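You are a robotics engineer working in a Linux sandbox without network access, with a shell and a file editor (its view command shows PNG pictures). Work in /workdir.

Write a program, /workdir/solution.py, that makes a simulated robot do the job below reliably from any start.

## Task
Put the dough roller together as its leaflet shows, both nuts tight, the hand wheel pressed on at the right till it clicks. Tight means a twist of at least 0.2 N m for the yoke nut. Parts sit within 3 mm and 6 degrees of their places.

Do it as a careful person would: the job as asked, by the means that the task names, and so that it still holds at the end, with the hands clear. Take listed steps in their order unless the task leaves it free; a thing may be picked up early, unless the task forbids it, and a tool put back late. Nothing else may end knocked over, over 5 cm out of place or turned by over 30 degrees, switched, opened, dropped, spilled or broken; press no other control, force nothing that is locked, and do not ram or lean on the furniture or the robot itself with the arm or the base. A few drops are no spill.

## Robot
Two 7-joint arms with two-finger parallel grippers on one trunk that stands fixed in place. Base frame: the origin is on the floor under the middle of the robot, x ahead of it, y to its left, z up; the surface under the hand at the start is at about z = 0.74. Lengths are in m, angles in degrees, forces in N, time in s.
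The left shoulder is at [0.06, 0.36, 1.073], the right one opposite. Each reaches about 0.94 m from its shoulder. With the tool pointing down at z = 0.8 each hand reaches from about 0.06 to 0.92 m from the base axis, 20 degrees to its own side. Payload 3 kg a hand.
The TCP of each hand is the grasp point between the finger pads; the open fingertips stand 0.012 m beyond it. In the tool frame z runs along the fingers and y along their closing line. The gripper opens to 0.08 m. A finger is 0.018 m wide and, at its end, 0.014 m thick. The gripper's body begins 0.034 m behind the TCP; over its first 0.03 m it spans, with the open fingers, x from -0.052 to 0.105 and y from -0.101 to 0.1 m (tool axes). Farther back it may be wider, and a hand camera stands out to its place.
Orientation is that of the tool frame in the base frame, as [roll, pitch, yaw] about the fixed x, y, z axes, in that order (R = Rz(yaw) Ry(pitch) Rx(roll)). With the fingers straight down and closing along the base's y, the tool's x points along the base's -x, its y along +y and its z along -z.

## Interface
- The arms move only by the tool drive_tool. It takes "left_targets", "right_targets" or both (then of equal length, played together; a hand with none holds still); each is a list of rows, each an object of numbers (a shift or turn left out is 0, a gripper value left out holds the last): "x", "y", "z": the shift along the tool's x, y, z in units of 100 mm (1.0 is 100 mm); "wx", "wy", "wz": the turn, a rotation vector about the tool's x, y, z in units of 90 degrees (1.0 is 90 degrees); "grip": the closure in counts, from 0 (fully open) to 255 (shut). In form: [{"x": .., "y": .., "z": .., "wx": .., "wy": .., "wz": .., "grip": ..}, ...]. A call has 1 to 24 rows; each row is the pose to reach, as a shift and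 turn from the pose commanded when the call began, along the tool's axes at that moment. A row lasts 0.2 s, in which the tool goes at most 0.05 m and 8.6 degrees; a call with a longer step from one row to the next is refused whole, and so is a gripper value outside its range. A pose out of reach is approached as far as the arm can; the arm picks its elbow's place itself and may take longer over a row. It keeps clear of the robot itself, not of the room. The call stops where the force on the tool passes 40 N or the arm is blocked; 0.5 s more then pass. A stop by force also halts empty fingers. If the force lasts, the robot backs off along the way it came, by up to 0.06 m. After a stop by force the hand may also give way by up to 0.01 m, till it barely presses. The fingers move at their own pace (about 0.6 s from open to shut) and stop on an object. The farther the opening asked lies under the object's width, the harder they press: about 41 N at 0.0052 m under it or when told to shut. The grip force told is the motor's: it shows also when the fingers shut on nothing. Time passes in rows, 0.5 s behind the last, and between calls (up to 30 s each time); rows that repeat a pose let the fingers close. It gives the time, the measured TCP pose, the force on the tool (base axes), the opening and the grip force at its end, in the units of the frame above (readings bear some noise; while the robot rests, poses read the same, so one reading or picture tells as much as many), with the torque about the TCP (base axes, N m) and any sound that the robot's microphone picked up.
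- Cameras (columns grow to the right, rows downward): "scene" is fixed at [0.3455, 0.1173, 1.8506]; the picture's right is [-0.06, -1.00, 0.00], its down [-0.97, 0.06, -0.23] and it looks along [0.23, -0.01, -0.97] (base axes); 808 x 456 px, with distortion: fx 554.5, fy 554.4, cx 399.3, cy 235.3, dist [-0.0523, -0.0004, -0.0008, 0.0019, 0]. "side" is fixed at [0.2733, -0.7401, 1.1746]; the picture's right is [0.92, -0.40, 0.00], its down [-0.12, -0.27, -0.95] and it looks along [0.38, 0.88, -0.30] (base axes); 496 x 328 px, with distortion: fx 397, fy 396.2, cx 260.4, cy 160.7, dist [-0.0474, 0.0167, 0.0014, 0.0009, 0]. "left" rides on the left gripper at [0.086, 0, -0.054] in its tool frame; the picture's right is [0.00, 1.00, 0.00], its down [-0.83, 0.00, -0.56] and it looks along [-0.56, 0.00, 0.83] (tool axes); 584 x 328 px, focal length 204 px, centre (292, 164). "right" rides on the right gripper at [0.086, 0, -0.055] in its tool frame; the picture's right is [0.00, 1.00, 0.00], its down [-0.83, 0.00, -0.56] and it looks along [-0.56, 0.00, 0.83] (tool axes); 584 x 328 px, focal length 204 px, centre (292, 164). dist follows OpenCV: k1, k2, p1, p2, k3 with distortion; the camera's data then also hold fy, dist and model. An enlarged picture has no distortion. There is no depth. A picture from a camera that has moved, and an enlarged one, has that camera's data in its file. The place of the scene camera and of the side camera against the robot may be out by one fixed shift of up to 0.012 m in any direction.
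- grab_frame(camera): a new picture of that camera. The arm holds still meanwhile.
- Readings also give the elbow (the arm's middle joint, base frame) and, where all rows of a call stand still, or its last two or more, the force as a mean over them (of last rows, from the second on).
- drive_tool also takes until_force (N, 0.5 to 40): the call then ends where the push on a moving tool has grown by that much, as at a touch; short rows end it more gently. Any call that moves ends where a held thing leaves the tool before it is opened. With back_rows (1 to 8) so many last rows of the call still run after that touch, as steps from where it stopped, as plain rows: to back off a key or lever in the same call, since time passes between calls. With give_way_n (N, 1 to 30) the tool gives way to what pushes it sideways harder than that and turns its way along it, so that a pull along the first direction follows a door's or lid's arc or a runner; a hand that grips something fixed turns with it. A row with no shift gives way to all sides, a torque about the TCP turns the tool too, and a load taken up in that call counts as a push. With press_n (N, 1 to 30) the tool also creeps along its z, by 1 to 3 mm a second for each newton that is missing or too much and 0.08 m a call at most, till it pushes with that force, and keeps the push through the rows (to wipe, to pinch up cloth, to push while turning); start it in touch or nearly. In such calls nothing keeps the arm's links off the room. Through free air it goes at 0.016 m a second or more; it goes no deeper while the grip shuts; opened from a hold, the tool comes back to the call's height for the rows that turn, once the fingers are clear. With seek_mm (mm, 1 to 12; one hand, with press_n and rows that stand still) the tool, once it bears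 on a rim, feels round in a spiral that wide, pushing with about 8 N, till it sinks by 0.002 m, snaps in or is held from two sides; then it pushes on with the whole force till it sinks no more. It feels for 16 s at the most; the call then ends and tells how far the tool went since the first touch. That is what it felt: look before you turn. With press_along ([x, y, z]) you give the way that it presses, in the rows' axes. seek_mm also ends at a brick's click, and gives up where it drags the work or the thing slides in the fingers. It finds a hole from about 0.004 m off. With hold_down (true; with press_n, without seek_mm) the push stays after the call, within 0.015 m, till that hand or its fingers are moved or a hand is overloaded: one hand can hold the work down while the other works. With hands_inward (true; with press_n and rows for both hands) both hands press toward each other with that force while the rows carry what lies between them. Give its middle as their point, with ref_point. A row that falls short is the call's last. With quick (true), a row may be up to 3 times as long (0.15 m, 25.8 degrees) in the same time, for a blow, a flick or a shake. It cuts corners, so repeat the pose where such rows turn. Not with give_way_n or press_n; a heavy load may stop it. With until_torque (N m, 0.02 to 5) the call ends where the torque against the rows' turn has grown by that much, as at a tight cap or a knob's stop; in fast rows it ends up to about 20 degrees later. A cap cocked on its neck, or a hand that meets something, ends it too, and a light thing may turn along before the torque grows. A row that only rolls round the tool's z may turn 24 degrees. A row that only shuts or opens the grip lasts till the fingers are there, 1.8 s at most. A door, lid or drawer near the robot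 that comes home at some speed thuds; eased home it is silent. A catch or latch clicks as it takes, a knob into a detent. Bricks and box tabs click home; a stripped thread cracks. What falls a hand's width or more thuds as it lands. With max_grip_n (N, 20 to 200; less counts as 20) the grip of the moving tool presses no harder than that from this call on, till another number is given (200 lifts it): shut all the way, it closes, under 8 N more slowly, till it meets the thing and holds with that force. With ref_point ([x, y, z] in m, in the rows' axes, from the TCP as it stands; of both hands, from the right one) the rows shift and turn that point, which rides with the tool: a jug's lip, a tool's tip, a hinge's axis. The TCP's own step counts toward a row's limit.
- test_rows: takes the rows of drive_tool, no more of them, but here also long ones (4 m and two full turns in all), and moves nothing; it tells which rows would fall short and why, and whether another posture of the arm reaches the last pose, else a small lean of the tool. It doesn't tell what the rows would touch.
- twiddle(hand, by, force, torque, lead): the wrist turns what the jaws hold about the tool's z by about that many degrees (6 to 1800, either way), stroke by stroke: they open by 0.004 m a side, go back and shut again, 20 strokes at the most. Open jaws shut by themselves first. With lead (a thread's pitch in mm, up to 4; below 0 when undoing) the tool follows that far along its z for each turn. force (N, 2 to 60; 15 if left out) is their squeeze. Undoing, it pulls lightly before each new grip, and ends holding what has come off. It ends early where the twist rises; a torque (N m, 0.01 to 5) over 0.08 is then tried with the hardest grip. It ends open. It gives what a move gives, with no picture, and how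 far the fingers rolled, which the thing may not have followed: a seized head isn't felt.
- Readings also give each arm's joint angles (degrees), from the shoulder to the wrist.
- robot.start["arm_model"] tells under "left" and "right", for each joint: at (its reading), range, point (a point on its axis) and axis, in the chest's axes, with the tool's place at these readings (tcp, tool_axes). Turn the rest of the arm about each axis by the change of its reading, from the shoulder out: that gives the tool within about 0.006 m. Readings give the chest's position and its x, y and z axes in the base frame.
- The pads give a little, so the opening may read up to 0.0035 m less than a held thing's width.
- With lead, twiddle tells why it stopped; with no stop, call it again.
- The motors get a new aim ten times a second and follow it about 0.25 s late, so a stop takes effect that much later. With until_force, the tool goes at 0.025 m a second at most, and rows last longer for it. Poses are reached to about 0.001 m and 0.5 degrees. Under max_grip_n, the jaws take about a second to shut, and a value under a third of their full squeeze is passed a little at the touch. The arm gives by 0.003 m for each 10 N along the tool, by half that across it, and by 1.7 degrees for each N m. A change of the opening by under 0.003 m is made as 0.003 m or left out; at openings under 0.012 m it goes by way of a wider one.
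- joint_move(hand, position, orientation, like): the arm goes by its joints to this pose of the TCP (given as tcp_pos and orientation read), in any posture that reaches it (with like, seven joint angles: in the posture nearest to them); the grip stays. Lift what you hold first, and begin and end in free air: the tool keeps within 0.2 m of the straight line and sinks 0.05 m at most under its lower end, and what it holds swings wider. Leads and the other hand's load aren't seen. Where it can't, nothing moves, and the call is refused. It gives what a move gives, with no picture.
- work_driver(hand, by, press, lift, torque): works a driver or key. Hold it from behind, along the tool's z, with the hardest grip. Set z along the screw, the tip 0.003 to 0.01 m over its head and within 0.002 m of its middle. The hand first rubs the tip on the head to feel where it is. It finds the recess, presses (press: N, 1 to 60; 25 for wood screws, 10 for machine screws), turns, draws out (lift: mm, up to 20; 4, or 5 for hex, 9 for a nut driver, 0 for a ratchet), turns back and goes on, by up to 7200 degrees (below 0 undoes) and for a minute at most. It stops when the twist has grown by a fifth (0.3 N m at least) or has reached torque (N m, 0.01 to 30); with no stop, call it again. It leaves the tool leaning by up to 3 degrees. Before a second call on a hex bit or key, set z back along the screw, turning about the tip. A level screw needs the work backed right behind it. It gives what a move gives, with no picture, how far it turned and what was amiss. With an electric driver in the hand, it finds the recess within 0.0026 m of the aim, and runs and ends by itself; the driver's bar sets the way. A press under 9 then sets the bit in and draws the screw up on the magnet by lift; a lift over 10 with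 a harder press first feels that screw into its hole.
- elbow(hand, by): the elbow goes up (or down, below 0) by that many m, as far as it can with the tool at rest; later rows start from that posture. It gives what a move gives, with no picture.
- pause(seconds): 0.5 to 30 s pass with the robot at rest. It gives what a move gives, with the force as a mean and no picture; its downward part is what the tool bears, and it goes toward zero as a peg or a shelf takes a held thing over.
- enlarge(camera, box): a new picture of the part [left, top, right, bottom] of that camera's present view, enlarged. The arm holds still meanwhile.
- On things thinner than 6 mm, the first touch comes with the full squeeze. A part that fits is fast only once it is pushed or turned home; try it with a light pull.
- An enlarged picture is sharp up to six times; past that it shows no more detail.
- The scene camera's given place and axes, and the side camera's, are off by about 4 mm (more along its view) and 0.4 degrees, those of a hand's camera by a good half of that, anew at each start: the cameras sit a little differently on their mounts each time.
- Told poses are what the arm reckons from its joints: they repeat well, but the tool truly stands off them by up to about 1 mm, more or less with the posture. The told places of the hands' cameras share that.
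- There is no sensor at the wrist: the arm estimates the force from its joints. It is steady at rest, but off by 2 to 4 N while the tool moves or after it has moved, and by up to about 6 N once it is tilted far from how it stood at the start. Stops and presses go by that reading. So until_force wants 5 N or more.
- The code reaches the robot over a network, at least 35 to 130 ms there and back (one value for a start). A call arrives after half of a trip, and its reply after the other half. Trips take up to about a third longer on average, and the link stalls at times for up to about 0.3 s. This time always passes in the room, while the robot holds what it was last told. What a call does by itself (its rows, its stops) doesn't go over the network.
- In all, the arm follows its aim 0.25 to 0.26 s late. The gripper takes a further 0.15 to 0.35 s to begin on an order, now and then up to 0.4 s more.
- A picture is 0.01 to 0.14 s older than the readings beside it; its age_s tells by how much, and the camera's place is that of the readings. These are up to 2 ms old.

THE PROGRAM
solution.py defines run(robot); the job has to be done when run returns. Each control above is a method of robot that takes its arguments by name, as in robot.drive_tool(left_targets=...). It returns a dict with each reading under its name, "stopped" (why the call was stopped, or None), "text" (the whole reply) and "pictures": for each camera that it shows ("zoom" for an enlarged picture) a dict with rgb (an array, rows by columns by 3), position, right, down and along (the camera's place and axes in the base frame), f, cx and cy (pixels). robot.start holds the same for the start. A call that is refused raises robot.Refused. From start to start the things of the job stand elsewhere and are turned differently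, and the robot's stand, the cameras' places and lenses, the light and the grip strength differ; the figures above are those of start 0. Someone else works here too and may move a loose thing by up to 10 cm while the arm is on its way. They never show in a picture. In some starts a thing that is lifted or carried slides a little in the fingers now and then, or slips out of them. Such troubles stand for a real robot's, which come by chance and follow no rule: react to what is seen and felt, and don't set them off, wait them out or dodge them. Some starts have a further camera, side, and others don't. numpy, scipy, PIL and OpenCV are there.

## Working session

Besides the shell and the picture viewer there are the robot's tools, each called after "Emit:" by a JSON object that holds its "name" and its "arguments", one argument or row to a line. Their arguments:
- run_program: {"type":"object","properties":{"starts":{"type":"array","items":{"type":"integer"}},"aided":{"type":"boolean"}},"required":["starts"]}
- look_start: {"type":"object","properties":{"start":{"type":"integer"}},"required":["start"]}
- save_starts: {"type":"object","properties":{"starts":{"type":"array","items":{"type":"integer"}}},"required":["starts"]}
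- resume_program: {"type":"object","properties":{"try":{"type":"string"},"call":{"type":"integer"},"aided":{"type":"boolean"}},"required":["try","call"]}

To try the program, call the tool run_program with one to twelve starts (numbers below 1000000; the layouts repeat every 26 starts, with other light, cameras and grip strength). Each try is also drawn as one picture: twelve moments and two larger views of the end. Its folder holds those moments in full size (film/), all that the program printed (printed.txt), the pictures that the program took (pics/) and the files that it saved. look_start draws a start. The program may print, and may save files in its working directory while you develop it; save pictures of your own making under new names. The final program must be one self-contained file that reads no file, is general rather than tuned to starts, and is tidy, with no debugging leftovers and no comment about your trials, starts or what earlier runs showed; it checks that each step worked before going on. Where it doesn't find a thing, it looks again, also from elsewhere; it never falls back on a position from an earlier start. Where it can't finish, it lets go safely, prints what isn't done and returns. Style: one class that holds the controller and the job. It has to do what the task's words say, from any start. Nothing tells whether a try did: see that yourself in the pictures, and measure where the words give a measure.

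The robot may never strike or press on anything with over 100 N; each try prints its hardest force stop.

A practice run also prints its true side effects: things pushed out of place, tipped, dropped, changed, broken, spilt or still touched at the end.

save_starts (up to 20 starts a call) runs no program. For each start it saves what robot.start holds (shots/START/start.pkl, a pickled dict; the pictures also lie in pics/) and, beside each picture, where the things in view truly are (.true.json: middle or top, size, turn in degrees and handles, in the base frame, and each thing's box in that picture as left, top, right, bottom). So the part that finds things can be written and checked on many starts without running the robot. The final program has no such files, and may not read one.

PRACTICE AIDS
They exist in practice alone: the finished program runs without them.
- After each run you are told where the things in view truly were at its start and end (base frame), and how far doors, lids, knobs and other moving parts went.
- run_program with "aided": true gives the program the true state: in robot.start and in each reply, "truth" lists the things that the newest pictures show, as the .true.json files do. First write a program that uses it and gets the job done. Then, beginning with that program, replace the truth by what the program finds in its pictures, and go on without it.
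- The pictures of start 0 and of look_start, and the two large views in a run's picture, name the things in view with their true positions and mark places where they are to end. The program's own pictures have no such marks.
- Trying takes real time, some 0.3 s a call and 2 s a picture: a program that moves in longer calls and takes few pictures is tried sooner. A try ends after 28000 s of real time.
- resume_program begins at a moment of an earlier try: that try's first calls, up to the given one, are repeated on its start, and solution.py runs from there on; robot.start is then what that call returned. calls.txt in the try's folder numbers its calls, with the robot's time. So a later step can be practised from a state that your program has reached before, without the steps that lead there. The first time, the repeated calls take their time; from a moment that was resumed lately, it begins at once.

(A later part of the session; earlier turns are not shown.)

```bash
cd /workdir && cat src/d_parts.py && cat t56.py && cat t49.py && cat x35.py && cat devlog.py
```

```text
# ---------------------------------------------------------------------------------------- parts
# A grasp is the tool's pose in the part's frame, the width between the pads, a cost, and whether
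# the part can be fitted with it or only be moved about.

LEANS = (0, -8, 8, -16, 16, -24, 24, -32, 32)


def pinches(width, closing, leans, backs=(0,), places=(SAME,), cost=0.0, fits=True):
    """Grasps that close along the part's x or y, leaning about that line, either way round."""
    across = turn(Z, 90) if closing is X else SAME
    return [(place @ across @ turn(Y, lean) @ shift(z=back) @ turn(Z, flip) @ DOWN, width, cost + 0.15 * rank, fits)
            for place in places for lean in leans for rank, back in enumerate(backs) for flip in (0, 180)]


def grasp_set(grasps, play=0.0, lifts=True):
    """With `play` the part may turn in the fingers, which then shut by so much more."""
    tools, widths, costs, fits = (np.array([grasp[k] for grasp in grasps]) for k in range(4))
    return Record(tools=tools.reshape(-1, 4, 4), widths=widths, costs=costs, fits=fits.astype(bool),
                  play=play, lifts=lifts)


def block_grasps(height):
    """By the flat faces, best near an end; across the flanges a block can only be moved about."""
    rise = height / 2 - 9
    around = np.arange(-180, 180, 7.5)
    return [*pinches(24, X, np.arange(-30, 31, 7.5), (9,), [shift(z=rise)]),
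            *pinches(24, X, np.arange(150, 211, 7.5), (9,), [shift(z=-rise)]),
            *pinches(24, X, around, (5, 9), cost=0.5), *pinches(34, Y, around, (5, 9), cost=0.5, fits=False)]


def roller_grasps():
    """Near the middle, as a roller droops out of the fingers otherwise."""
    grasps = []
    for x, (back, cost) in product((0, -12, 12, -24, 24, -32, 32), ((2, 0), (7, 0.3), (9, 2))):
        places = [shift(x) @ turn(X, roll) for roll in (0, -6, 6, -12, 12, -18, 18, -21, 21, -24, 24)]
        grasps += pinches(36, Y, LEANS, (back,), places, cost + (x / 16) ** 2, fits=abs(x) < 30)
    return grasps


def drag_grasps(what):
    """Toward an end, for pulling a roller along its axis."""
    ends = [(way * x, width) for way in (-1, 1) for x, width in ((38, 36), (53, 36), (72, 12), (82, 12))]
    if what is DRIVE:
        ends.append((99, 10))
    grasps = []
    for x, width in ends:
        places = [shift(x) @ turn(X, roll) for roll in range(-28, 29, 4)]
        grasps += pinches(width, Y, range(-35, 36, 7), (4, 8, 10), places, fits=False)
    return grasp_set(grasps, play=2, lifts=False)


def rough_grasps(what, where):
    """From above in any direction, for shifting a small part that cannot be taken by its faces."""
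    points = apply(where, corners(what.shape.bounds))
    places = [shift(*where[:2, 3], points[:, 2].max() - 6) @ turn(Z, yaw) for yaw in range(0, 180, 12)]
    widths = [np.ptp(points @ place[:3, 1]) for place in places]
    grasps = []
    for place, width in zip(places, widths):
        if width < 64 and what.shape.radius < 40:
            cost = (width - min(widths)) / 10
            grasps += pinches(width, Y, (*LEANS, -40, 40), (2, 8, 11), [inv(where) @ place], cost, fits=False)
    return grasp_set(grasps, play=max(widths) - np.ptp(what.shape.bounds, axis=0).min())


def yoke_grasps():
    faces = [SAME, turn(Y, 180)]
    return [*pinches(60, Y, np.arange(-60, 61, 7.5), (8, 10, 12), faces), *pinches(20, X, LEANS, (8, 10), faces, 0.5)]


def nut_grasps():
    """An upright hand holds best and makes the longest strokes; with the pads' corners it turns the nut over."""
    sides, grasps = [turn(Z, angle) for angle in range(0, 180, 20)], []
    for lean in (0, -12, 12, -24, 24):
        grasps += pinches(28, Y, (lean,), (8, 10.5), sides, 1.5 * abs(lean / 12) ** 3)
    for lean, face in product(np.arange(-60, 61, 7.5), (SAME, turn(X, 180))):
        places = [side @ face @ shift(lean / 20, 0, 9.5) for side in sides]
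        grasps += pinches(28, Y, (lean,), places=places, cost=1, fits=False)
    return grasps


def chute_grasps():
    return [*pinches(14, X, LEANS, (9.3, 11, 12.5), [shift(x, y) for x in (-52, 52) for y in (0, -9, 9, -16, 16)]),
            *pinches(56, Y, LEANS, (7.5, 10), [shift(x) for x in (-50, 50)], 0.5, fits=False)]


def wheel_grasps():
    """By the handle, or by the faces of the rim with the fingers pointing at the hub or past it."""
    handles = [shift(22, 35) @ turn(X, side + roll) for side in (0, 180) for roll in range(-45, 46, 15)]
    rims = [turn(X, angle) @ shift(z=37) for angle in range(0, 360, 10)]
    return [*pinches(11, Y, range(-56, 57, 8), (5, 8), handles),
            *pinches(15, X, range(-40, 41, 20), (3,), rims, fits=False)]


def hub_pushes():
    """Tool poses, from the middle of the hub's face, with the edge of the shut fingertips on it."""
    return np.array([turn(X, roll) @ turn(Y, lean) @ shift(9, 0, 12) @ turn(Z, flip) @ DOWN
                     for roll in range(-40, 41, 10) for lean in range(10, 51, 5) for flip in (0, 180)])


def kind(name, body, seats=(), grasps=(), alike=(SAME,), rests=(SAME,), twins=(), tilts=((SAME, 0),),
         entry=0.0, way=Z, swing=(SAME,), stop=0, spin=None, fall=0, yellow=None):
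    """What is known of a kind of thing.

    seats: its places on the frame. alike: turns with which it fits there as well. rests: the ways
    in which it can lie, the right way up first. twins: turns that hardly change its look. tilts:
    how it may be held as it is laid down, with costs. entry: how far from its seat it meets its
    guides. way: the side from which it comes. swing: poses by its seat that it passes in the hand.
    stop: how far from its seat a thread or catch may hold it up. spin: the axis about which it is
    round. fall: how far it may slide down by itself. yellow: a shape with edges on its yellow paint.
    """
    return Record(name=name, shape=body, seats=seats, grasps=grasp_set(grasps), alike=alike, rests=rests, twins=twins,
                  tilts=tilts, entry=entry, way=way, swing=swing, stop=stop, spin=spin, fall=fall, yellow=yellow)


def both_sides(y, z):
    return [shift(x, y, z) for x in (-SLOT_X, SLOT_X)]


HALF_TURN = [SAME, turn(Z, 180)]
ANY_HALF_TURN = [*HALF_TURN, turn(X, 180), turn(Y, 180)]
ROLLS = [turn(X, roll) for roll in (0, -6, 6, -12, 12, -18, 18)]
FACES = [SAME, turn(X, 180), turn(Y, 90), turn(Y, -90), turn(X, 90), turn(X, -90)]
TIPPING = [(SAME, 0), *((turn(axis, angle), abs(angle) / 6) for axis in (X, Y) for angle in (-15, -7.5, 7.5, 15))]
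ROLLING = [(roll, 0) for roll in ROLLS]
TIPS = [turn(Z, angle) @ turn(X, 22) @ turn(Z, -angle) for angle in range(0, 360, 45)]
# The slack of a fit: shifts across and along the vertical, then turns likewise.
PLANAR, FLAT, LOOSE = (3, 0, 0, 4), (3, 0.7, 0.4, 4), (3, 3, 6, 6)
DRIVE_Z = SLOT_Z + BEARING_H
PRESSURE_Z = DRIVE_Z + SPACER_H
FIRST_TURN = 40  # the turn with which a nut takes its thread

BOARD = kind("board", board_shape())
LEAFLET = kind("leaflet", leaflet_shape())
LEAFLET_ZONE = leaflet_shape(100)
FRAME = kind("frame", frame_shape(), twins=[turn(Z, 180)])
TOWERS, CHOCKS = (shape(boxes=body.boxes[1:], rods=body.rods) for body in (FRAME.shape, BOARD.shape))
BEARING = kind("bearing", block_shape(BEARING_H, (1,)), both_sides(0, SLOT_Z + BEARING_H / 2), block_grasps(BEARING_H),
               alike=HALF_TURN, rests=FACES, twins=[turn(X, 180)], tilts=TIPPING, entry=PILLAR_Z - SLOT_Z, fall=42)
DRIVE = kind("drive roller", roller_shape(stub=True), [shift(z=DRIVE_Z)], roller_grasps(),
             alike=ROLLS, twins=[turn(Z, 180)], tilts=ROLLING, entry=PILLAR_Z - DRIVE_Z + 6, spin=X, fall=4)
SPACER = kind("spacer", block_shape(SPACER_H, (-1, 1)), both_sides(0, DRIVE_Z + SPACER_H / 2), block_grasps(SPACER_H),
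              alike=ANY_HALF_TURN, rests=FACES, tilts=TIPPING, entry=PILLAR_Z - DRIVE_Z, fall=12)
PRESSURE = kind("pressure roller", roller_shape(stub=False), [shift(z=PRESSURE_Z)], roller_grasps(),
                alike=[roll @ flip for roll in ROLLS for flip in HALF_TURN], tilts=ROLLING, entry=18, spin=X)
YOKE = kind("yoke", yoke_shape(), both_sides(0, PILLAR_Z + YOKE_H / 2), yoke_grasps(),
            alike=ANY_HALF_TURN, rests=FACES[:4], tilts=TIPPING, entry=STUD_Z - PILLAR_Z)
NUT = kind("nut", nut_shape(), both_sides(PIN_Y, PILLAR_Z + YOKE_H + NUT_H / 2), nut_grasps(),
           alike=[turn(Z, angle) for angle in range(0, 360, 20)], rests=FACES[:3], twins=[turn(X, 180)],
           tilts=TIPPING, entry=STUD_Z - PILLAR_Z - YOKE_H,
           swing=[turn(Z, -FIRST_TURN * share) for share in (0, 0.5, 1)], stop=8.8, spin=Z)
CHUTE = kind("chute", chute_shape(), [shift(0, y, POST_Z + CHUTE_H / 2) for y in (-POST_Y, POST_Y)], chute_grasps(),
             alike=HALF_TURN, twins=[turn(X, 180)], entry=POST_PIN_Z - POST_Z, fall=3)
WHEEL = kind("hand wheel", wheel_shape(), [shift(STUB_START - HUB_X, 0, DRIVE_Z)], wheel_grasps(),
             alike=[turn(X, side + angle) for side in (0, 180) for angle in range(-30, 31, 5)],
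             rests=[SAME, turn(Y, -90)],
             twins=[flip @ turn(X, angle) for flip in HALF_TURN for angle in range(0, 360, 9)],
             entry=STUB_END - STUB_START, way=X, swing=[shift(x) for x in (0, 12, 24)], stop=10, yellow=handle_shape())

STEPS = [BEARING, DRIVE, SPACER, PRESSURE, YOKE, NUT, CHUTE, WHEEL]
BY_SIZE = [DRIVE, PRESSURE, CHUTE, WHEEL, YOKE, SPACER, BEARING, NUT]
# Where the board's chocks and cradle hold a part, in the board's own frame.
RACKS = {DRIVE.name: (-275, 120, 20), PRESSURE.name: (-275, 50, 20), WHEEL.name: (336, 101, 40)}


def part(what, where):
    """A part on the table; `seat` is its pose on the frame once it is there."""
    return Record(kind=what, where=where, seat=None)


def height_range(body, where):
    """The lowest and highest z of a body."""
    heights = [apply(where, corners(box))[:, 2] for box in body.boxes]
    for start, axis, radius, length in body.rods:
        ends = apply(where, [start, start + length * AXES[axis]])[:, 2]
        swell = radius * np.sqrt(excess(1, where[2, axis] ** 2))
        heights += [ends - swell, ends + swell]
    heights = np.concatenate(heights)
    return heights.min(), heights.max()


def resting(body, axes, place, level):
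    """The pose with these axes at this place that just touches a level surface."""
    where = pose((*place[:2], 0), axes[:3, :3])
    return shift(z=level - height_range(body, where)[0]) @ where


def misturn(what, where):
    """The angle by which a part lying so has to be tipped to be the right way up."""
    return np.degrees(np.arccos(np.clip(max((where @ alike)[2, 2] for alike in what.alike), -1, 1)))


def rest_of(what, where):
    """The way of lying that a pose is nearest to."""
    return max(what.rests, key=lambda rest: rest[2, :3] @ where[2, :3])


def better_rests(what, where):
    """The ways of lying that are clearly nearer to the right way up."""
    return [rest for rest in what.rests if misturn(what, rest) < misturn(what, where) - 45]


def onward_grasps(what, rest):
    """Some grasps with which a part lying so can be taken and laid down the right way up, or nearer to it."""
    def clears(axes):
        return lowest(resting(what.shape, axes, (0, 0), 0) @ what.grasps.tools) > 1
    goals = [clears(tilt @ better) for better in better_rests(what, rest) or [rest] for tilt, _ in what.tilts]
    return thinned(what.grasps.tools[clears(rest) & np.any(goals, axis=0)], 12)


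def settled(what, where, level):
    """How a part that is let go in this pose comes to lie on a level surface; the wheel is only ever parked."""
    if what is WHEEL:
        return where
    rest = rest_of(what, where)
    return resting(what.shape, turn(Z, heading((where @ inv(rest))[:2, 0])) @ rest, where[:2, 3], level)


def lyings(what, place, level, grain, tips=(SAME,)):
    """The ways in which a part can lie at a place, leaving out those that look alike."""
    faces = {tuple(abs(rest[2, :3]).round()): rest for rest in reversed(what.rests)}.values()
    yaws = np.arange(0, 180, np.degrees(3 * grain / what.shape.radius))
    return [resting(what.shape, tip @ turn(Z, yaw) @ face, place, level)
            for tip, face, yaw in product(tips, faces, yaws) if not (yaw and what.spin is Z and face is SAME)]


def grounded(picture, what, where, level_at):
    """Slide a pose along the line of sight till the part rests on what is under it."""
    if what.spin is X:
        where = where @ turn(X, -np.degrees(np.arctan2(where[2, 1], where[2, 2])))
    height = resting(what.shape, where, where[:2, 3], level_at(where[:3, 3]))[2, 3]
    return pose(on_level(picture, project(picture, where[:3, 3])[0], height), where[:3, :3])


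def best_twin(pictures, seen, slack, others):
    """Decide between a sighting and the turns of it that look much the same."""
    twins = [sighting(pictures, seen.kind, seen.where @ twin, others) for twin in seen.kind.twins]
    guesses = [twin.where for twin in sorted(twins, key=lambda twin: -twin.evidence)[:2]]
    return refit(pictures, seen.kind, [seen.where, *guesses], slack, others, (1.5, 0.8))


def afar(picture, where):
    """From so far off, height and tilt can hardly be told."""
    return norm(picture.view[:3, 3] - where[:3, 3]) > 600


def lies_flat(what, where):
    return rest_of(what, where)[2, :3] @ where[2, :3] > 0.998


def recognise(picture, what, rough, level_at, others):
    """Work out how a part lies, flat or else tipped, that is thought to be near a rough pose."""
    grain, place, far, sightings = max(0.9, what.shape.radius / 45), rough[:3, 3], afar(picture, rough), []
    for tips, slack in (([SAME], PLANAR if far else FLAT), (TIPS, LOOSE)):
        matches = scan(picture, what.shape, lyings(what, place, level_at(place), grain, tips), 20, grain)
        guesses = [grounded(picture, what, guess, level_at) for guess in (rough, *distinct(matches, 8, 2.5))]
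        sightings.append(best_twin([picture], refit([picture], what, guesses, slack, others), slack, others))
        if sightings[0].share > (0.2 if far and what.shape.radius > 50 else 0.6):
            break
    seen = clearly_better(sightings[0], sightings[-1])
    if far:
        seen.where = grounded(picture, what, seen.where, level_at)
    return seen


def convincing(picture, seen):
    """Enough of the part shows, only spacers are blue, and the drive roller has its stub."""
    if seen.kind is DRIVE:
        return seen.share > 0.27 and seen.evidence > max(40, sighting([picture], PRESSURE, seen.where).evidence)
    if seen.share < (0.22 if seen.evidence > 80 else 0.36):
        return False
    rim = edge_pixels(picture, seen.kind.shape, seen.where)[0]
    red, _, blue = np.median(colours(picture, 0.7 * rim + 0.3 * seen.where[:3, 3]), axis=0)
    return seen.kind not in (BEARING, SPACER) or (blue > red) == (seen.kind is SPACER)

from t49 import *
import off
def rough2(what, where):
    points = apply(where, corners(what.shape.bounds))
    places = [shift(*where[:2, 3], points[:, 2].max() - d) @ turn(Z, yaw) for yaw in range(0, 180, 6) for d in (6,1)]
    widths = [np.ptp(points @ place[:3, 1]) for place in places]
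    grasps = []
    for place, width in zip(places, widths):
        if width < 70 and what.shape.radius < 40:
            grasps += pinches(width, Y, range(-64,65,8), (2, 8, 11), [inv(where) @ place], 0, fits=False)
    return grasp_set(grasps)
def touch(job,item,g):
    """shut fingertips on the part's top anywhere"""
    what=item.kind; top=height_range(what.shape,item.where)[1]; pts=apply(item.where,what.shape.edges[:,:3]); pts=pts[pts[:,2]>top-1]
    c=item.where[:3,3]; spots=[p+unit((c-p)*(1,1,0))*2 for p in thinned(list(pts),10)]
    P=hand_points(0); n=0
    for yaw,lean,roll in product(range(0,360,15),range(-64,65,8),(0,-15,15)):
        A=turn(Z,yaw)@turn(X,roll)@turn(Y,lean)@DOWN; tips=apply(A,[(x,0,12) for x in (-9,9)]); low=tips[tips[:,2].argmin()]
        T=np.array([pose(s-low)@A for s in spots]); ok=np.isfinite([strain(a,T,g) for a in job.arms]).any(0)
        for t in T[ok]:
            if headroom(g,apply(t,P[::3]))[0]>1: return True
    return False
for l in open(sys.argv[1]):
    if 'FAIL' not in l: continue
    seed=int(l.split()[0]); s,job,item=case(seed); g=job.ground(item); what=item.kind
    a=np.isfinite(job.pick_costs(what.grasps,item.where,g)[0]).any()
    G=rough2(what,item.where); b=len(G.tools) and np.isfinite(job.pick_costs(G,item.where,g)[0]).any()
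    print(' '.join(l.split()[:8])[:48],'| own',int(a),'rough2',int(b),'touch',int(touch(job,item,g)),flush=True)
from t43 import *
def land(job,item,xy,rng):
    what=item.kind
    rest=SAME if rng.random()<.6 else what.rests[rng.integers(len(what.rests))]
    loc=apply(inv(job.frame),(*xy,0)); onb=(np.abs(loc[:2])<BASE_CORNER[:2]).all()
    lv=job.frame[2,3]+14 if onb else job.level_at(np.array((*xy,job.board[2,3]+7)))
    w=resting(what.shape,turn(Z,rng.uniform(0,360))@rest,xy,lv)
    pts=apply(w,what.shape.edges[::2,:3]); pts=pts[pts[:,2]>lv+0.5]
    for b,T in [*job.bodies(item),(BOARD.shape,job.board),job.leaflet]:
        if touches(b,apply(inv(T),pts),0): return None
    return w
def case(seed):
    rng=np.random.default_rng(seed); s=int(rng.integers(13)); what=[BEARING,SPACER,YOKE,NUT,CHUTE][rng.integers(5)]
    job=staged(s,STEPS.index(what)); items=[p for p in job.parts if p.kind is what]; k=rng.integers(2); item=items[k]; seat=what.seats[rng.integers(2)]
    if rng.random()<.5: items[1-k].seat=[x for x in what.seats if x is not seat][0]
    a,b=item.where[:2,3],(job.frame@seat)[:2,3]; xy0=a+(b-a)*rng.uniform(0.3,1)
    for n in range(60):
        w=land(job,item,xy0+rng.normal(0,25+3*n,2),rng)
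        if w is not None: break
    item.where=w; return s,job,item
def solve(job,item):
    out=[]
    for k in range(7):
        move=job.plan([item])
        if move is None: return False,out
        if move.seat is not None: return True,out
        out.append(('drag' if not move.grasps.lifts else 'rough' if move.grasps.play else 'relay')+':'+move.item.kind.name[:3])
        if move.item.kind is FRAME: job.frame=move.goal
        else: move.item.where=settled(move.item.kind,move.goal,job.board[2,3])
    return False,out
if __name__=='__main__':
    seeds=range(int(sys.argv[1]),int(sys.argv[2])) if len(sys.argv)==3 else map(int,sys.argv[2:])
    for seed in seeds:
        t=time.time(); s,job,item=case(seed); w=item.where; loc=apply(inv(job.frame),w[:3,3]).round(); ok,out=solve(job,item)
        print(seed,'OK' if ok else 'FAIL','L%d'%s,item.kind.name,loc,'up',w[2,:3].round(),'dist %.0f'%min(norm((w[:3,3]-a.shoulder)[:2]) for a in job.arms),out,'%.0fs'%(time.time()-t),flush=True)
def look(job,item,tag,n=2):
    for arm in islice(job.viewpoints(item.where[:3,3],130),n):
        ok=job.locate(arm,item); print(tag,_C[0],ok,brief(item.where),item.where[2,:3].round(2))
def run(robot):
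    job=resume(robot,'/workdir/runs/058_start83',88); F=turn(X,180)
    try:
        for item in [p for p in job.parts if p.kind is NUT]:
            for k in range(4):
                if misturn(NUT,item.where)>150: break
                item.where=item.where@F; m=job.plan([item]); item.where=item.where@F
                if m.item is item: m.grasp=F@m.grasp; m.goal=m.goal@F
                print(_short(m),job.carry_out(m)); look(job,item,'after')
            for k in range(5):
                if misturn(NUT,item.where)<30: break
                m=job.plan([item]); print(_short(m),job.carry_out(m),brief(item.where))
            look(job,item,'end',1)
    except Exception: log(traceback.format_exc()); print(traceback.format_exc()[-600:])
    job.withdraw(); print(' '.join(EVENTS))
import pickle, time, traceback, warnings
warnings.filterwarnings('ignore',message='Gimbal')
np.set_printoptions(precision=2,suppress=True,linewidth=220)
_LOG=open('log.txt','w'); _N=[0]; _J=[None]; _D=[0]; _C=[0]
def log(*a): print(*a,file=_LOG); _LOG.flush()
def brief(T): return '(%.1f %.1f %.1f | %s)'%(*T[:3,3],' '.join('%.1f'%a for a in Rotation.from_matrix(T[:3,:3]).as_euler('xyz',degrees=True)))
def draw(pic,items,others=()):
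    im=pic.rgb[...,::-1].copy()
    for k,(body,where) in enumerate(items):
        _,px,_,_=edge_pixels(pic,body,where,[*others,*pic.fingers])
        for u,v in px:
            if 0<=u<im.shape[1]-1 and 0<=v<im.shape[0]-1: im[int(round(v)),int(round(u))]=[(0,255,0),(255,255,0),(255,0,255)][k%3]
    return im
_refit=refit; QUIET=[0]; _STACK=['']
_SH={id(k.shape):k.name for k in [FRAME,*STEPS]}; _SH[id(CHOCKS)]='chocks'
def refit(pictures,what,guesses,slack,others=(),*a,**k):
    r=_refit(pictures,what,guesses,slack,others,*a,**k)
    if not QUIET[0] and _STACK[-1] not in('search','recognise'):
        _N[0]+=1; w=r.where
        log(' '*_D[0]+'  fit%03d p%d %s %.2f/%.0f %s d'%(_N[0],getattr(pictures[0],'n',0),what.name,r.share,r.evidence,brief(w)),step_of(inv(guesses[0])@w),'n%d'%len(guesses))
        pickle.dump(dict(pics=[getattr(p,'n',0) for p in pictures],what=what.name,guesses=guesses,slack=slack,others=[(_SH.get(id(b)),T) for b,T in others],where=w),open('fit%03d.pkl'%_N[0],'wb'))
    return r
_recognise=recognise
def recognise(picture,what,rough,level_at,others):
    _STACK.append('recognise'); r=_recognise(picture,what,rough,level_at,others); _STACK.pop()
    if not QUIET[0]:
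        _N[0]+=1; log(' '*_D[0]+'  rec%03d p%d %s %.2f/%.0f %s'%(_N[0],getattr(picture,'n',0),what.name,r.share,r.evidence,brief(r.where)))
        pickle.dump(dict(pics=[getattr(picture,'n',0)],what=what.name,guesses=[rough],slack=FLAT,others=[(_SH.get(id(b)),T) for b,T in others],where=r.where),open('fit%03d.pkl'%_N[0],'wb'))
    return r
_picture=DoughRollerJob.picture
def _p(self,camera,*a,**k):
    p=_picture(self,camera,*a,**k); p.n=_C[0]
    if not QUIET[0]: pickle.dump(dict(png=cv2.imencode('.jpg',p.rgb,[cv2.IMWRITE_JPEG_QUALITY,95])[1],view=p.view,f=p.f,centre=p.centre,hand=None if camera is self.scene else (self.width(camera),self.tool(camera))),open('p%04d.pkl'%p.n,'wb'))
    return p
DoughRollerJob.picture=_p
def _short(x):
    if isinstance(x,np.ndarray): return brief(x) if x.shape==(4,4) else str(x)
    if isinstance(x,Record):
        if hasattr(x,'goal'): return '<move %s %s cost %.1f lift %.1f w %.0f/%.0f grasp %s to %s>'%(x.item.kind.name,x.arm.name,x.cost,x.lift,x.width,getattr(x,'opening',0),brief(x.grasp),brief(x.goal) if x.seat is None else 'S'+brief(x.seat))
        if hasattr(x,'kind'): return '<%s %s>'%(x.kind.name,brief(x.where))
        return getattr(x,'name','rec')
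    if isinstance(x,(list,tuple)): return '['+', '.join(map(_short,x[:3]))+(' ..%d'%len(x) if len(x)>3 else '')+']'
    return '%.2f'%x if isinstance(x,float) else str(x)
EVENTS=[]
def _trace(name,entry=True,args=True):
    f=getattr(DoughRollerJob,name)
    def g(self,*a,**k):
        _J[0]=self
        if name=='plan' and not QUIET[0]: dump(self,'state%04d.pkl'%_C[0])
        if entry: log(' '*_D[0]+'> %s #%d t%.0f'%(name,_C[0],self.reading['time']),*(map(_short,a) if args else ()))
        _D[0]+=1; t=time.process_time(); _STACK.append(name)
        try: r=f(self,*a,**k)
        finally: _D[0]-=1; _STACK.pop()
        if r is False or name=='review' or (name=='plan' and r is None): EVENTS.append('%s#%d'%(name,_C[0]))
        if (entry and r is not True and r is not None) or r is False or name=='plan': log(' '*_D[0]+'< %s'%name,'FAILED' if r is False else _short(r),'cpu %.1f'%(time.process_time()-t),*([] if entry else map(_short,a)))
        return r
    setattr(DoughRollerJob,name,g)
_call=DoughRollerJob.call
def _logged(self,control,**k):
    _C[0]+=1; r=_call(self,control,**k)
    extra=[l for l in r['text'].split('\n') if l and not l.startswith(('stops so far','hardest press','left_','right_','chest','time','left joints','right joints','every row','stopped'))] if control not in('enlarge','grab_frame') else []
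    h=k.get('hand') or ('left' if 'left_targets' in k else 'right')
    if extra or r.get('stopped'): log(' '*_D[0]+'  !',_C[0],control,h,(r.get('stopped') or '')[:110],' / '.join(extra)[:200])
    if control in('drive_tool','pause') and (len(k)>1 or _STACK[-1] in('screw','start_thread') or control!='drive_tool' or 'grip' in k[h+'_targets'][0] or _STACK[-1]=='press'):
        log(' '*_D[0]+'  .',_C[0],k.get('until_force',''),brief(tool_of(r,h)),'F',r[h+'_wrist_force'],'T',r[h+'_torque'],'w %.1f'%(r[h+'_width']*1000),k.get('until_torque',''),*([np.round(r[h+'_joint angles']).astype(int)] if _STACK[-1] in('screw','start_thread') else []))
    return r
DoughRollerJob.call=_logged
for _n in 'calibrate find_board find_leaflet find_frame align_scene find_parts plan plan_held locate review withdraw'.split(): _trace(_n)
for _n in 'take insert sight start_thread screw press push_hub check_seat set_down search confirm fell_in'.split(): _trace(_n,True,False)
for _n in 'travel'.split(): _trace(_n,False)
_feel=DoughRollerJob.feel
def _f(self,arm,goal,*a,**k):
    r=_feel(self,arm,goal,*a,**k); log(' '*_D[0]+'  feel left %.1f'%r,self.frame[:3,:3].T@(goal-self.tool(arm))[:3,3],wrist_check(self,arm)); return r
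START=[None]
def wrist_check(job,arm):
    st=START[0]; m=st['arm_model'][arm.name]; T=SAME; c=np.array(st['chest position'])*1000
    for k,(p,a,q0,q1) in enumerate(zip(m['point'],m['axis'],m['at'],job.reading[arm.name+'_joint angles'])):
        p=np.array(p)*1000+c
        if k==5: W,A=apply(T,p),T[:3,:3]@a
        T=T@pose(p)@turn(a,q1-q0)@pose(-p)
    P=posture(arm,job.tool(arm)); d=unit(P.balls[3]-P.balls[0]); A=A*np.sign(A@d)
    return 'wrist err %s %s bend %.0f str %.0f'%((W-15*A-P.balls[0]).round(),(W+90*A-P.balls[3]).round(),P.bend,P.stretch)+' Q %s %s'%(arm.name,job.reading[arm.name+'_joint angles'])
DoughRollerJob.feel=_f
def dump(job,name):
    pickle.dump(dict(board=job.board,frame=job.frame,leaflet=job.leaflet,scene=job.scene.trim,field=job.field,parts=[(p.kind.name,p.where,p.seat) for p in job.parts],arms=[(a.trim,a.grasp,None if a.holds is None else [p is a.holds for p in job.parts].index(True)) for a in job.arms],call=_C[0]),open(name,'wb'))
def load(job,path):
    d=pickle.load(open(path,'rb')); K={k.name:k for k in STEPS}
    job.board,job.frame,job.leaflet=d['board'],d['frame'],d['leaflet']; job.parts=[Record(kind=K[n],where=w,seat=s) for n,w,s in d['parts']]
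    for a,(t,g,h) in zip(job.arms,d['arms']): a.trim,a.grasp,a.holds=t,g,None if h is None else job.parts[h]
    _C[0]=d['call']; job.scene.trim=d.get('scene',SAME); job.field=d.get('field',job.field)
def resume(robot,folder,call):
    START[0]=pickle.load(open(folder+'/start.pkl','rb')); job=DoughRollerJob(Record(start=START[0])); job.robot=robot; load(job,folder+'/state%04d.pkl'%call)
    job.call('pause',seconds=0.5)
    for a in job.arms: a.aim=job.tool(a)
    return job
def run(robot):
    pickle.dump({k:v for k,v in robot.start.items() if k!='truth'},open('start.pkl','wb'))
    START[0]=robot.start; job=DoughRollerJob(robot); t=time.time()
    try: job.run()
    except Exception: log(traceback.format_exc()); print(traceback.format_exc()[-600:])
    print('calls',_C[0],'sim %.0f real %.0f cpu %.0f'%(job.reading['time'],time.time()-t,time.process_time()),' '.join(EVENTS[:25]))
```

```bash
cd /workdir && cat src/e_space.py && cat src/f1_robot.py
```

```text
# ----------------------------------------------------------------------------------- free space

MAP_SIZE = 1400
# Margins that may be kept round things, and what it costs to keep no more than each.
MARGINS = (1, 2, 4, 7)
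CROWDING = np.array([3.0, 1.0, 0.3, 0.0])
# Balls that enclose the wrist's joint and the forearm: how far to the right and how far back.
BALL_RADIUS, BALL_GRID = 58, 5
BALLS = np.array([(-15, 0), (20, 0), (55, 0), (90, 0), (80, 70), (45, 140), (0, 210)])


def widened(heights, radius):
    return cv2.dilate(heights, cv2.getStructuringElement(cv2.MORPH_ELLIPSE, (2 * radius + 1,) * 2))


def height_map(middle, level, bodies):
    """Heights on a 1 mm grid, once for each margin that is kept round things.

    `domes` tells, on a coarser grid, how low the middle of one of the wrist's balls may come.
    """
    origin = np.round(middle[:2]) - MAP_SIZE / 2
    heights = np.full((MAP_SIZE, MAP_SIZE), level, np.float32)
    for box in sorted((box for body in bodies for box in solids(*body)), key=lambda box: box[:, 2].max()):
        paint(heights, box[:, :2] - origin, box[:, 2].max())
    maps = [widened(heights, margin) for margin in MARGINS]
    coarse = maps[1][2::BALL_GRID, 2::BALL_GRID]
    domes = np.max([widened(coarse, ring) + np.sqrt(BALL_RADIUS ** 2 - (BALL_GRID * (ring - 0.5)) ** 2)
                    for ring in range(1, 13)], axis=0)
    return Record(origin=origin, heights=np.reshape(maps, (len(maps), -1)), domes=domes, targets={})


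def clearances(ground, points):
    """For each margin and each point, how far the point is above what stands under it."""
    columns, rows = (np.clip(points[:, k] + (0.5 - ground.origin[k]), 0, MAP_SIZE - 1).astype(int) for k in (0, 1))
    return points[:, 2] - ground.heights.take(rows * MAP_SIZE + columns, axis=1)


def headroom(ground, points):
    """The least clearance of the points, for each margin."""
    return clearances(ground, points).min(1)


def crowding(ground, points, spare=0.0):
    """The cost of having points there, and by how much of `spare` they are best raised."""
    lifts = excess(1.1, headroom(ground, points))
    costs = np.where(lifts <= spare, CROWDING + lifts / 8, np.inf)
    return costs.min(), lifts[costs.argmin()]


def skin(boxes, spacing):
    """Points all over the faces of boxes."""
    points = []
    for low, high in boxes:
        ticks = [np.linspace(a, b, int(np.ceil((b - a) / spacing)) + 1) for a, b in zip(low, high)]
        grid = np.stack(np.meshgrid(*ticks), -1).reshape(-1, 3)
        points.append(grid[((grid == low) | (grid == high)).any(1)])
    return np.vstack(points)


PALM_SKIN = skin(PALM.boxes + np.array([[-1.0], [1.0]]), 6.5)
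PALM_OUTLINE = skin(PALM.boxes, 30)
FINGER_SKIN = skin(finger_shape(0).boxes[:4], 3.5)
HAND_CORNERS = np.vstack([corners(box) for box in (*PALM.boxes, *finger_shape(20).boxes)])


def hand_points(*widths):
    """Points all over the hand in the tool frame, with the fingers at each of these openings."""
    fingers = np.vstack([FINGER_SKIN - Y * width / 2 for width in widths])
    return np.vstack([PALM_SKIN, fingers, fingers * (1, -1, 1)])


def lowest(tools):
    """The height of the hand's lowest corner at tool poses."""
    return (tools[..., 2, :3] @ HAND_CORNERS.T).min(-1) + tools[..., 2, 3]


def obstructed(ground, places, points):
    """For each place an infinite cost if the points, given in its frame, run into something there."""
    spread = np.einsum("nij,kj->nki", places[:, :3, :3], points) + places[:, None, :3, 3]
    rooms = clearances(ground, spread.reshape(-1, 3))[1].reshape(len(places), -1)
    return np.where(rooms.min(1, initial=1) > 0, 0, np.inf)


def backed_off(tool, distance):
    """The tool raised as steeply as it can be with something between its fingers."""
    return pose(unit(Z - tool[:3, 1] * tool[2, 1]) * distance) @ tool


def hand_way(tool, width, room):
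    """Points that the hand sweeps as it comes to a pose, opened by `room`, and closes."""
    points = hand_points(width, width + room)
    distances = (0, 25) if abs(tool[2, 1]) > 0.03 else (0,)
    return np.vstack([apply(backed_off(tool, distance), points) for distance in distances])


def slid(move):
    """Whether the part has slid so far toward the fingertips that it had better be taken anew."""
    return (inv(move.arm.grasp) @ move.grasp)[2, 3] > 4.5


def varied(moves):
    """Pass over moves that are much like an earlier one."""
    passed = []
    for move in islice(moves, 400):
        tool = move.goal @ move.grasp
        if not any(other.arm is move.arm and gap(other.grasp, move.grasp)[1] < 14
                   and np.less(gap(other.goal @ other.grasp, tool), (50, 25)).all() for other in passed):
            passed.append(move)
            yield move


def thinned(poses, count):
    """At most so many of the poses, evenly spread."""
    return [poses[index] for index in np.unique(np.linspace(0, len(poses) - 1, count).round().astype(int))]


def ranked(costs, surcharge, limit=4000):
    """Yield (total, index, details) by rising total; surcharges are worked out only as needed."""
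    queue = []
    for index in np.argsort(costs)[:limit]:
        while queue and queue[0][0] <= costs[index]:
            yield heappop(queue)
        extra, details = surcharge(index)
        if np.isfinite(extra):
            heappush(queue, (costs[index] + extra, index, details))
    yield from sorted(queue)


# ----------------------------------------------------------------------------------------- arms

def tool_of(reading, name):
    return pose(np.array(reading[name + "_tcp_pos"]) * 1000,
                Rotation.from_euler("xyz", reading[name + "_orientation"], degrees=True).as_matrix())


def camera_of(start, name):
    """A camera's lens and its pose on what it is mounted on; `trim` corrects that pose."""
    data = start["pictures"][name]
    carrier = SAME if name == "scene" else tool_of(start, name)
    return Record(name=name, mount=inv(carrier) @ view_of(data), trim=SAME, f=data["f"],
                  centre=np.array([data["cx"], data["cy"]]), barrel=data.get("dist", [0])[0],
                  size=np.array(data["rgb"].shape[1::-1]))


def arm_of(start, name):
    """An arm's camera, its links and joints, its resting places, and what it holds by which grasp."""
    model = start["arm_model"][name]
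    points = np.array(model["point"]) * 1000
    side = 1 if name == "left" else -1
    hand = np.array(model["tcp"]) * 1000 - points[5]
    drop = hand @ model["tool_axes"][2]
    shoulder = points[0] + np.array(start["chest position"]) * 1000
    perches = [pose(shoulder + Z * 100) @ turn(Z, -side * angle) @ shift(275) @ DOWN for angle in range(-12, 73, 12)]
    kink = np.tan(np.arccos(abs(unit(points[5] - points[3]) @ model["axis"][4])))
    return Record(**vars(camera_of(start, name)), shoulder=shoulder, perches=perches, home=perches[0],
                  upper=norm(points[3] - points[0]), fore=norm(points[5] - points[3]),
                  kink=kink, drop=drop, crank=np.sqrt(hand @ hand - drop ** 2),
                  joints=list(zip(points, model["axis"], model["at"])),
                  twists=np.sort(side * np.array(model["range"][6])),
                  aim=tool_of(start, name), holds=None, grasp=None, width=0.0)


def hand_motion(arm, angles):
    """How the hand moves from where the arm's model has it when the joints go to these angles."""
    result = SAME
    for (point, axis, told), angle in zip(arm.joints, angles):
        result = result @ pose(point) @ turn(axis, angle - told) @ pose(-point)
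    return result


def elbow_up(arm, angles):
    """The joint angles that leave the hand where it is with the elbow on top."""
    back = inv(hand_motion(arm, angles))
    return least_squares(lambda trial: np.r_[step_of(back @ hand_motion(arm, trial)), trial[2]], angles).x


def shade(arm, tool, eye, points):
    """The share of the points that an arm with its tool upright hides from the eye."""
    wrist = tool[:3, 3] + Z * 260
    limbs = np.array([wrist - Z * 200, wrist - Z * 100, wrist, (wrist + arm.shoulder + Z * 330) / 2])
    return (norm(np.cross(limbs[:, None] - eye, unit(points - eye)), axis=2) < 115).any(0).mean()


def posture(arm, tools):
    """How the arm stands at tool poses with its elbow up, and where the balls of its wrist are."""
    along = tools[..., :3, 2]
    hub = tools[..., :3, 3] - arm.drop * along - arm.shoulder
    roll_axis = unit(hub + Z * 200)
    for _ in range(5):
        outward = unit(roll_axis - along * dot(roll_axis, along)[..., None])
        wrist = hub - arm.crank * outward
        stretch = np.sqrt(dot(wrist, wrist))[..., None]
        way = wrist / stretch
        near = (arm.upper ** 2 - arm.fore ** 2 + stretch ** 2) / (2 * stretch)
        elbow = near * way + np.sqrt(excess(arm.upper ** 2, near ** 2)) * unit(Z - way * way[..., 2:])
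        forearm, hinge = unit(wrist - elbow), unit(np.cross(Z, wrist))
        roll_axis = unit(forearm + arm.kink * np.cross(hinge, forearm))
    across = np.cross(outward, along)
    twist = np.degrees(np.arctan2(dot(outward, tools[..., :3, 1]), -dot(outward, tools[..., :3, 0])))
    middle = arm.twists.mean()
    balls = (wrist + arm.shoulder)[..., None, :] + BALLS @ np.stack([-across, -forearm], -2)
    return Record(stretch=stretch[..., 0], bend=np.degrees(np.arctan2(dot(roll_axis, outward), dot(roll_axis, along))),
                  roll=np.degrees(np.arccos(dot(across, hinge))), twist=middle + wrap(-twist - middle), balls=balls)


def wrist_room(ground, balls):
    """How far wrist and forearm are above what stands under them."""
    cells = (np.clip(balls[..., :2] - ground.origin, 0, MAP_SIZE - 1) / BALL_GRID).astype(int)
    return (balls[..., 2] - ground.domes[cells[..., 1], cells[..., 0]]).min(-1)


def strain(arm, tools, ground):
    """How awkward tool poses are for an arm while the other is at home; infinite where it cannot take them."""
    stance = posture(arm, tools)
    stretch, room = stance.stretch, wrist_room(ground, stance.balls)
    spare = np.minimum(stance.twist - arm.twists[0], arm.twists[1] - stance.twist)
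    reach, other = stance.balls[..., 0, :2] - arm.shoulder[:2], arm.home[:2, 3] * (1, -1) - arm.shoulder[:2]
    offset = other - reach * np.minimum(reach @ other / dot(reach, reach), 1)[..., None]
    apart = np.sqrt(dot(offset, offset))
    cost = (excess(stretch, 660) ** 2 / 800 + excess(270, stretch) / 20 + excess(45, spare) / 15
            + excess(23, stance.bend) / 7 + excess(stance.roll, 70) / 25 + excess(20, room) / 6
            + excess(330, apart) / 20 + (1 + tools[..., 2, 2]) * 4)
    reached = ((stretch > 220) & (stretch < arm.upper + arm.fore - 9) & (spare > 8) & (stance.bend > 7)
               & (stance.roll < 130) & (apart > 200) & (room > 2) & (tools[..., 2, 2] < -0.4))
    return np.where(reached, cost, np.inf)


def yaw_and_lean(tool):
    """Split the tool's attitude into a turn about the vertical and a lean in the turned axes."""
    lean = unit(np.cross(-Z, tool[:3, 2])) * np.degrees(np.arccos(np.clip(-tool[2, 2], -1, 1)))
    yaw = heading(-(turn(lean, -1.0) @ tool)[:2, 0])
    return yaw, turn(Z, -yaw)[:3, :3] @ lean


def sweep(arm, start, goal):
    """Poses from over the start to over the goal, round the shoulder and the wrist's stop."""
    (yaw0, lean0), (yaw1, lean1) = yaw_and_lean(start), yaw_and_lean(goal)
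    swing = wrap(heading(goal[:3, 3] - arm.shoulder) - heading(start[:3, 3] - arm.shoulder))
    expected = swing + posture(arm, goal).twist - posture(arm, start).twist
    yaw1 = yaw0 + expected + wrap(yaw1 - yaw0 - expected)
    first, last = start[:3, 3], goal[:3, 3]
    radii = [norm((end - arm.shoulder)[:2]) for end in (first, last)]
    count = int(max(norm(last - first) / 30, abs(yaw1 - yaw0) / 7.5, norm(lean1 - lean0) / 6)) + 1
    poses = []
    for share in np.linspace(0, 1, count + 1):
        place = first + share * (last - first)
        out = (place - arm.shoulder)[:2]
        place[:2] += out * excess(min(340, np.interp(share, (0, 1), radii)) / norm(out), 1)
        attitude = turn(Z, yaw0 + share * (yaw1 - yaw0)) @ turn(lean0 + share * (lean1 - lean0), 1.0) @ DOWN
        poses.append(pose(place, attitude[:3, :3]))
    return poses


def route(arm, start, goal, ground, points, height=20):
    """A way to the goal on which the points (tool frame) stay this high over everything."""
    poses = sweep(arm, start, goal)
    rooms = np.minimum([headroom(ground, apply(tool, points))[-1] for tool in poses],
                       wrist_room(ground, posture(arm, np.array(poses)).balls))
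    lifts = maximum_filter1d(excess(height, rooms), 3)
    lifts = np.minimum(np.maximum.accumulate(lifts), np.maximum.accumulate(lifts[::-1])[::-1])
    return [*(shift(z=lift) @ tool for lift, tool in zip(lifts, poses)), goal]


def in_steps(start, poses, stride, swivel=8.0):
    """Fill in poses so that no step is longer than a row may be."""
    steps = []
    for goal in poses:
        move = step_of(inv(start) @ goal)
        count = int(np.ceil(max(norm(move[:3]) / stride, norm(move[3:]) / swivel) - 1e-3))
        steps += [start @ motion(move * (k + 1) / count) for k in range(count)]
        start = goal
    return steps


def rows_for(start, poses):
    """Rows for the robot's controls; turns carry on past half a revolution."""
    rows, last = [], np.zeros(3)
    for goal in poses:
        step = step_of(inv(start) @ goal)
        last = min((step[3:] + unit(step[3:]) * more for more in (0, -360, 360)), key=lambda way: norm(way - last))
        rows.append(dict(zip(("x", "y", "z", "wx", "wy", "wz"), map(float, (*step[:3] / 100, *last / 90)))))
    return rows


# -------------------------------------------------------------------------------------- the job

TABLE_Z = 740
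HOVER = 70  # how far over a grasp the hand stops to look
RELEASE = 5  # how much wider the fingers open to let go
SEATED = 2.2  # how far from its seat a part may be seen to sit
THREAD_START, PITCH = 6.0, 1.0  # how far over its seat a nut takes the thread, and how far it sinks in a turn
STROKE = 192  # the longest stroke round a nut
SNUG, TIGHT = 0.25, 0.35  # N m that end a stroke: once the nut should be down, and before
# Sideways offsets with which a part is offered to its guides, one after another.
OFFSETS = np.array([(0, 0), (0, 0)] + [(radius * np.cos(angle), radius * np.sin(angle))
                                       for radius, first in ((0.8, 0), (1.4, 45), (1.9, 0))
                                       for angle in np.radians(first + np.array((0, 180, 90, 270)))])


class DoughRollerJob:
    """Drives the robot, keeps track of where everything is, and works through the leaflet."""

    def __init__(self, robot):
        self.robot = robot
        self.reading = robot.start
        self.arms = [arm_of(robot.start, name) for name in ("left", "right")]
        self.scene = camera_of(robot.start, "scene")
        # Till they are found, board, frame and leaflet are taken to be where the scene camera points.
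        overview = picture_of(robot.start["pictures"]["scene"])
        self.board = self.frame = pose(on_level(overview, self.scene.centre, TABLE_Z + BOARD_SIZE[2]))
        self.leaflet = LEAFLET_ZONE, self.board
        self.field = np.vstack([arc((0, 0, 0), 2, radius, spacing=40)[:, :3] for radius in (60, 150, 250)])
        self.parts = []
        self.mirages = []  # places where a part was looked for in vain from close by
        self.setbacks = []  # tool poses at which an arm has failed
        self.sounds = ""

    # -- readings and motion

    def call(self, control, **arguments):
        """Use one of the robot's controls, and keep its readings and what was heard."""
        reply = getattr(self.robot, control)(**arguments)
        if "left_tcp_pos" in reply:
            self.reading = reply
        self.sounds += str(reply.get("heard", ""))
        return reply

    def tool(self, arm):
        return tool_of(self.reading, arm.name)

    def width(self, arm):
        return self.reading[arm.name + "_width"] * 1000

    def joints(self, arm):
        return np.array(self.reading[arm.name + "_joint angles"])

    def force(self, arm):
        return np.array(self.reading[arm.name + "_wrist_force"])

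    def held_pose(self, arm):
        return self.tool(arm) @ inv(arm.grasp)

    def drive(self, arm, poses, stride=45, settle=True, **options):
        """Move the tool through poses; False if it was stopped.

        Rows count from the commanded pose, which is tracked here. The joints stick a little, so
        small misses correct that reckoning only in part, and not at all while the tool pushes.
        """
        steps = in_steps(arm.aim, poses, stride)
        while steps:
            batch, steps = steps[:24], steps[24:]
            reply = self.call("drive_tool", **{arm.name + "_targets": rows_for(arm.aim, batch)}, **options)
            if reply["stopped"]:
                arm.aim = self.tool(arm)
                return False
            miss = step_of(inv(batch[-1]) @ self.tool(arm)) * settle
            arm.aim = batch[-1] @ motion(miss * np.clip(max(norm(miss[:3]), 2 * norm(miss[3:])) - 0.8, 0.25, 1))
            steps = in_steps(arm.aim, steps, 49, 8.5)
        return True

    def fly(self, arm, way):
        """Follow a route piece by piece; the elbow wanders sideways and is put back on top each time."""
        steps = in_steps(arm.aim, way, 45)
        for first in range(0, len(steps), 8):
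            piece = steps[first:first + 8]
            if not self.drive(arm, piece):
                return False
            if abs(self.joints(arm)[2]) > 12 and gap(self.tool(arm), piece[-1])[0] < 8:
                self.change_posture(arm, piece[-1], elbow_up(arm, self.joints(arm)))
        return True

    def change_posture(self, arm, tool, angles):
        """Go by the joints to a pose, in the posture nearest to these angles, if the robot can."""
        attitude = Rotation.from_matrix(tool[:3, :3]).as_euler("xyz", degrees=True)
        with suppress(self.robot.Refused):
            reply = self.call("joint_move", hand=arm.name, position=(tool[:3, 3] / 1000).tolist(),
                              orientation=attitude.tolist(), like=list(map(float, angles)))
            arm.aim = self.tool(arm) if reply["stopped"] else tool

    def flipped(self, arm):
        """Whether the wrist has tipped over backward, where it soon gets stuck."""
        roll, bend = self.joints(arm)[4:6]
        return bend < 0 or abs(roll) > 145

    def unwind(self, arm):
        """Put the flipped wrist of an empty hand right, high above the table."""
        if self.flipped(arm) and not arm.holds:
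            self.drive(arm, [shift(z=excess(arm.shoulder[2], arm.aim[2, 3])) @ arm.aim])
            self.change_posture(arm, arm.home, [angle for _, _, angle in arm.joints])

    def feel(self, arm, goal, stride=4, force=9):
        """Move straight to a pose, but only till the tool touches something; give the mm left.

        A touch too light to end the move holds the tool up, but the commanded pose goes all the way.
        """
        way = unit((goal - arm.aim)[:3, 3])
        if self.drive(arm, [goal], stride, until_force=force):
            arm.aim = pose(way * (way @ (goal - arm.aim)[:3, 3])) @ arm.aim
        return gap(self.tool(arm), goal)[0]

    def grip(self, arm, opening):
        counts = int(np.clip(round(255 * (1 - opening / 80)), 0, 255))
        self.call("drive_tool", **{arm.name + "_targets": [{"grip": counts}]})

    def in_reach(self, arm, poses):
        """Ask the robot whether the arm gets to all these poses in turn."""
        rows = rows_for(arm.aim, thinned(poses, 24))
        return "fall short" not in self.call("test_rows", **{arm.name + "_targets": rows})["text"]

    def loose(self):
        return [item for item in self.parts if item.seat is None and all(item is not arm.holds for arm in self.arms)]

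    def fitted(self):
        """The parts on the frame, as shapes with poses in the frame's axes."""
        return [(item.kind.shape, item.seat) for item in self.parts if item.seat is not None]

    def bodies(self, *without):
        """The frame and the parts that are not held, as shapes with poses."""
        without = [*without, *(arm.holds for arm in self.arms)]
        return [(FRAME.shape, self.frame)] + [
            (item.kind.shape, item.where if item.seat is None else self.frame @ item.seat)
            for item in self.parts if all(item is not other for other in without)]

    def sight_blocks(self, *without):
        """What may hide a part from a camera."""
        return [(CHOCKS, self.board), *self.bodies(*without)]

    def ground(self, *without):
        """The height map of the table with all that stands on it."""
        fixed = [(BOARD.shape, self.board), self.leaflet]
        return height_map(self.board[:3, 3], self.board[2, 3] - BOARD_SIZE[2], fixed + self.bodies(*without))

    def carried(self, arm):
        """Points on the hand and on what it holds, in the tool frame."""
        points = hand_points(self.width(arm))
        if arm.holds:
            points = np.vstack([points, apply(inv(arm.grasp), skin([arm.holds.kind.shape.bounds], 6.5))])
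        return points

    def go(self, arm, goal):
        """Take the tool over everything toward a pose, as far as it gets."""
        if gap(self.tool(arm), goal)[0] > 30:
            self.unwind(arm)
            self.fly(arm, route(arm, self.tool(arm), goal, self.ground(), self.carried(arm)))

    def make_way(self, arm):
        """Get one arm ready to move, and send the other home."""
        for other in self.arms:
            if other is not arm:
                self.go(other, other.home)
        self.unwind(arm)

    def travel(self, arm, goal, opening=None):
        """Take the tool over everything to a pose in free air; False if it cannot get there."""
        self.make_way(arm)
        points = np.vstack([self.carried(arm), hand_points(self.width(arm) if opening is None else opening)])
        way = route(arm, self.tool(arm), goal, self.ground(), points)
        if not self.in_reach(arm, way):
            return False
        if opening is not None and self.drive(arm, way[:1]):
            self.grip(arm, opening)
        return self.fly(arm, way) and gap(self.tool(arm), goal)[0] < 8

    # -- pictures

    def picture(self, camera, point=None, radius=None):
        """A picture from the scene camera or from a hand's, enlarged round a point if one is given."""
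        carrier = SAME if camera is self.scene else self.tool(camera)
        pixel = half = camera.size / 2
        if point is not None:
            local = apply(inv(carrier @ camera.mount @ camera.trim), point)
            slant = local[:2] / max(local[2], 1)
            half = np.clip(camera.f * radius / max(local[2], 1), camera.size / 12, half)
            pixel = camera.centre + camera.f * slant * (1 + camera.barrel * slant @ slant)
            pixel = np.clip(pixel, half, camera.size - half)
        box = [int(value) for value in np.round([*(pixel - half), *(pixel + half)])]
        data = self.call("enlarge", camera=camera.name, box=box)["pictures"]["zoom"]
        fingers = [] if camera is self.scene else [(finger_shape(self.width(camera)), carrier), (HOUSING, carrier)]
        return picture_of(data, camera.trim, fingers)

    def clear_view(self):
        """Perch the hands where they hide least of the board from the scene camera."""
        points = apply(self.board, self.field)
        for arm in sorted(self.arms, key=lambda arm: -gap(self.tool(arm), arm.home)[0]):
            hiding = [shade(arm, tool, self.scene.mount[:3, 3], points) for tool in arm.perches]
            self.go(arm, arm.perches[np.argmin(hiding + 0.004 * np.arange(len(hiding)))])

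    def viewpoints(self, point, distance):
        """Bring one hand's camera after another to bear on a point, each time from a new side."""
        attitudes = np.array([turn(Z, yaw) @ turn(Y, lean) @ DOWN
                              for yaw, lean in product(range(0, 360, 15), (-12, 0, 14))])
        cameras = attitudes @ self.arms[0].mount
        tools = np.array([pose(point - camera[:3, 2] * distance - camera[:3, 3]) for camera in cameras]) @ attitudes
        ground, points = self.ground(), hand_points(80)
        blocked = [0 if headroom(ground, apply(tool, points))[-1] > 25 else np.inf for tool in tools]
        costs = np.array([strain(arm, tools, ground) + blocked + (np.inf if arm.holds else 0) for arm in self.arms])
        while np.isfinite(costs.min()):
            side, index = np.unravel_index(costs.argmin(), costs.shape)
            likeness = np.exp(-(norm(cameras[:, :3, 2] - cameras[index, :3, 2], axis=1) / 0.5) ** 2)
            costs = np.where(likeness > 0.85, np.inf, costs + 8 * likeness + (np.arange(2) != side)[:, None] * 4)
            if self.travel(self.arms[side], tools[index]):
                yield self.arms[side]

    def outlooks(self, point, distance=300):
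        """Cameras that see a point: first the scene camera, then the hands' from some sides."""
        self.clear_view()
        return chain([self.scene], islice(self.viewpoints(point, distance), 3))
```

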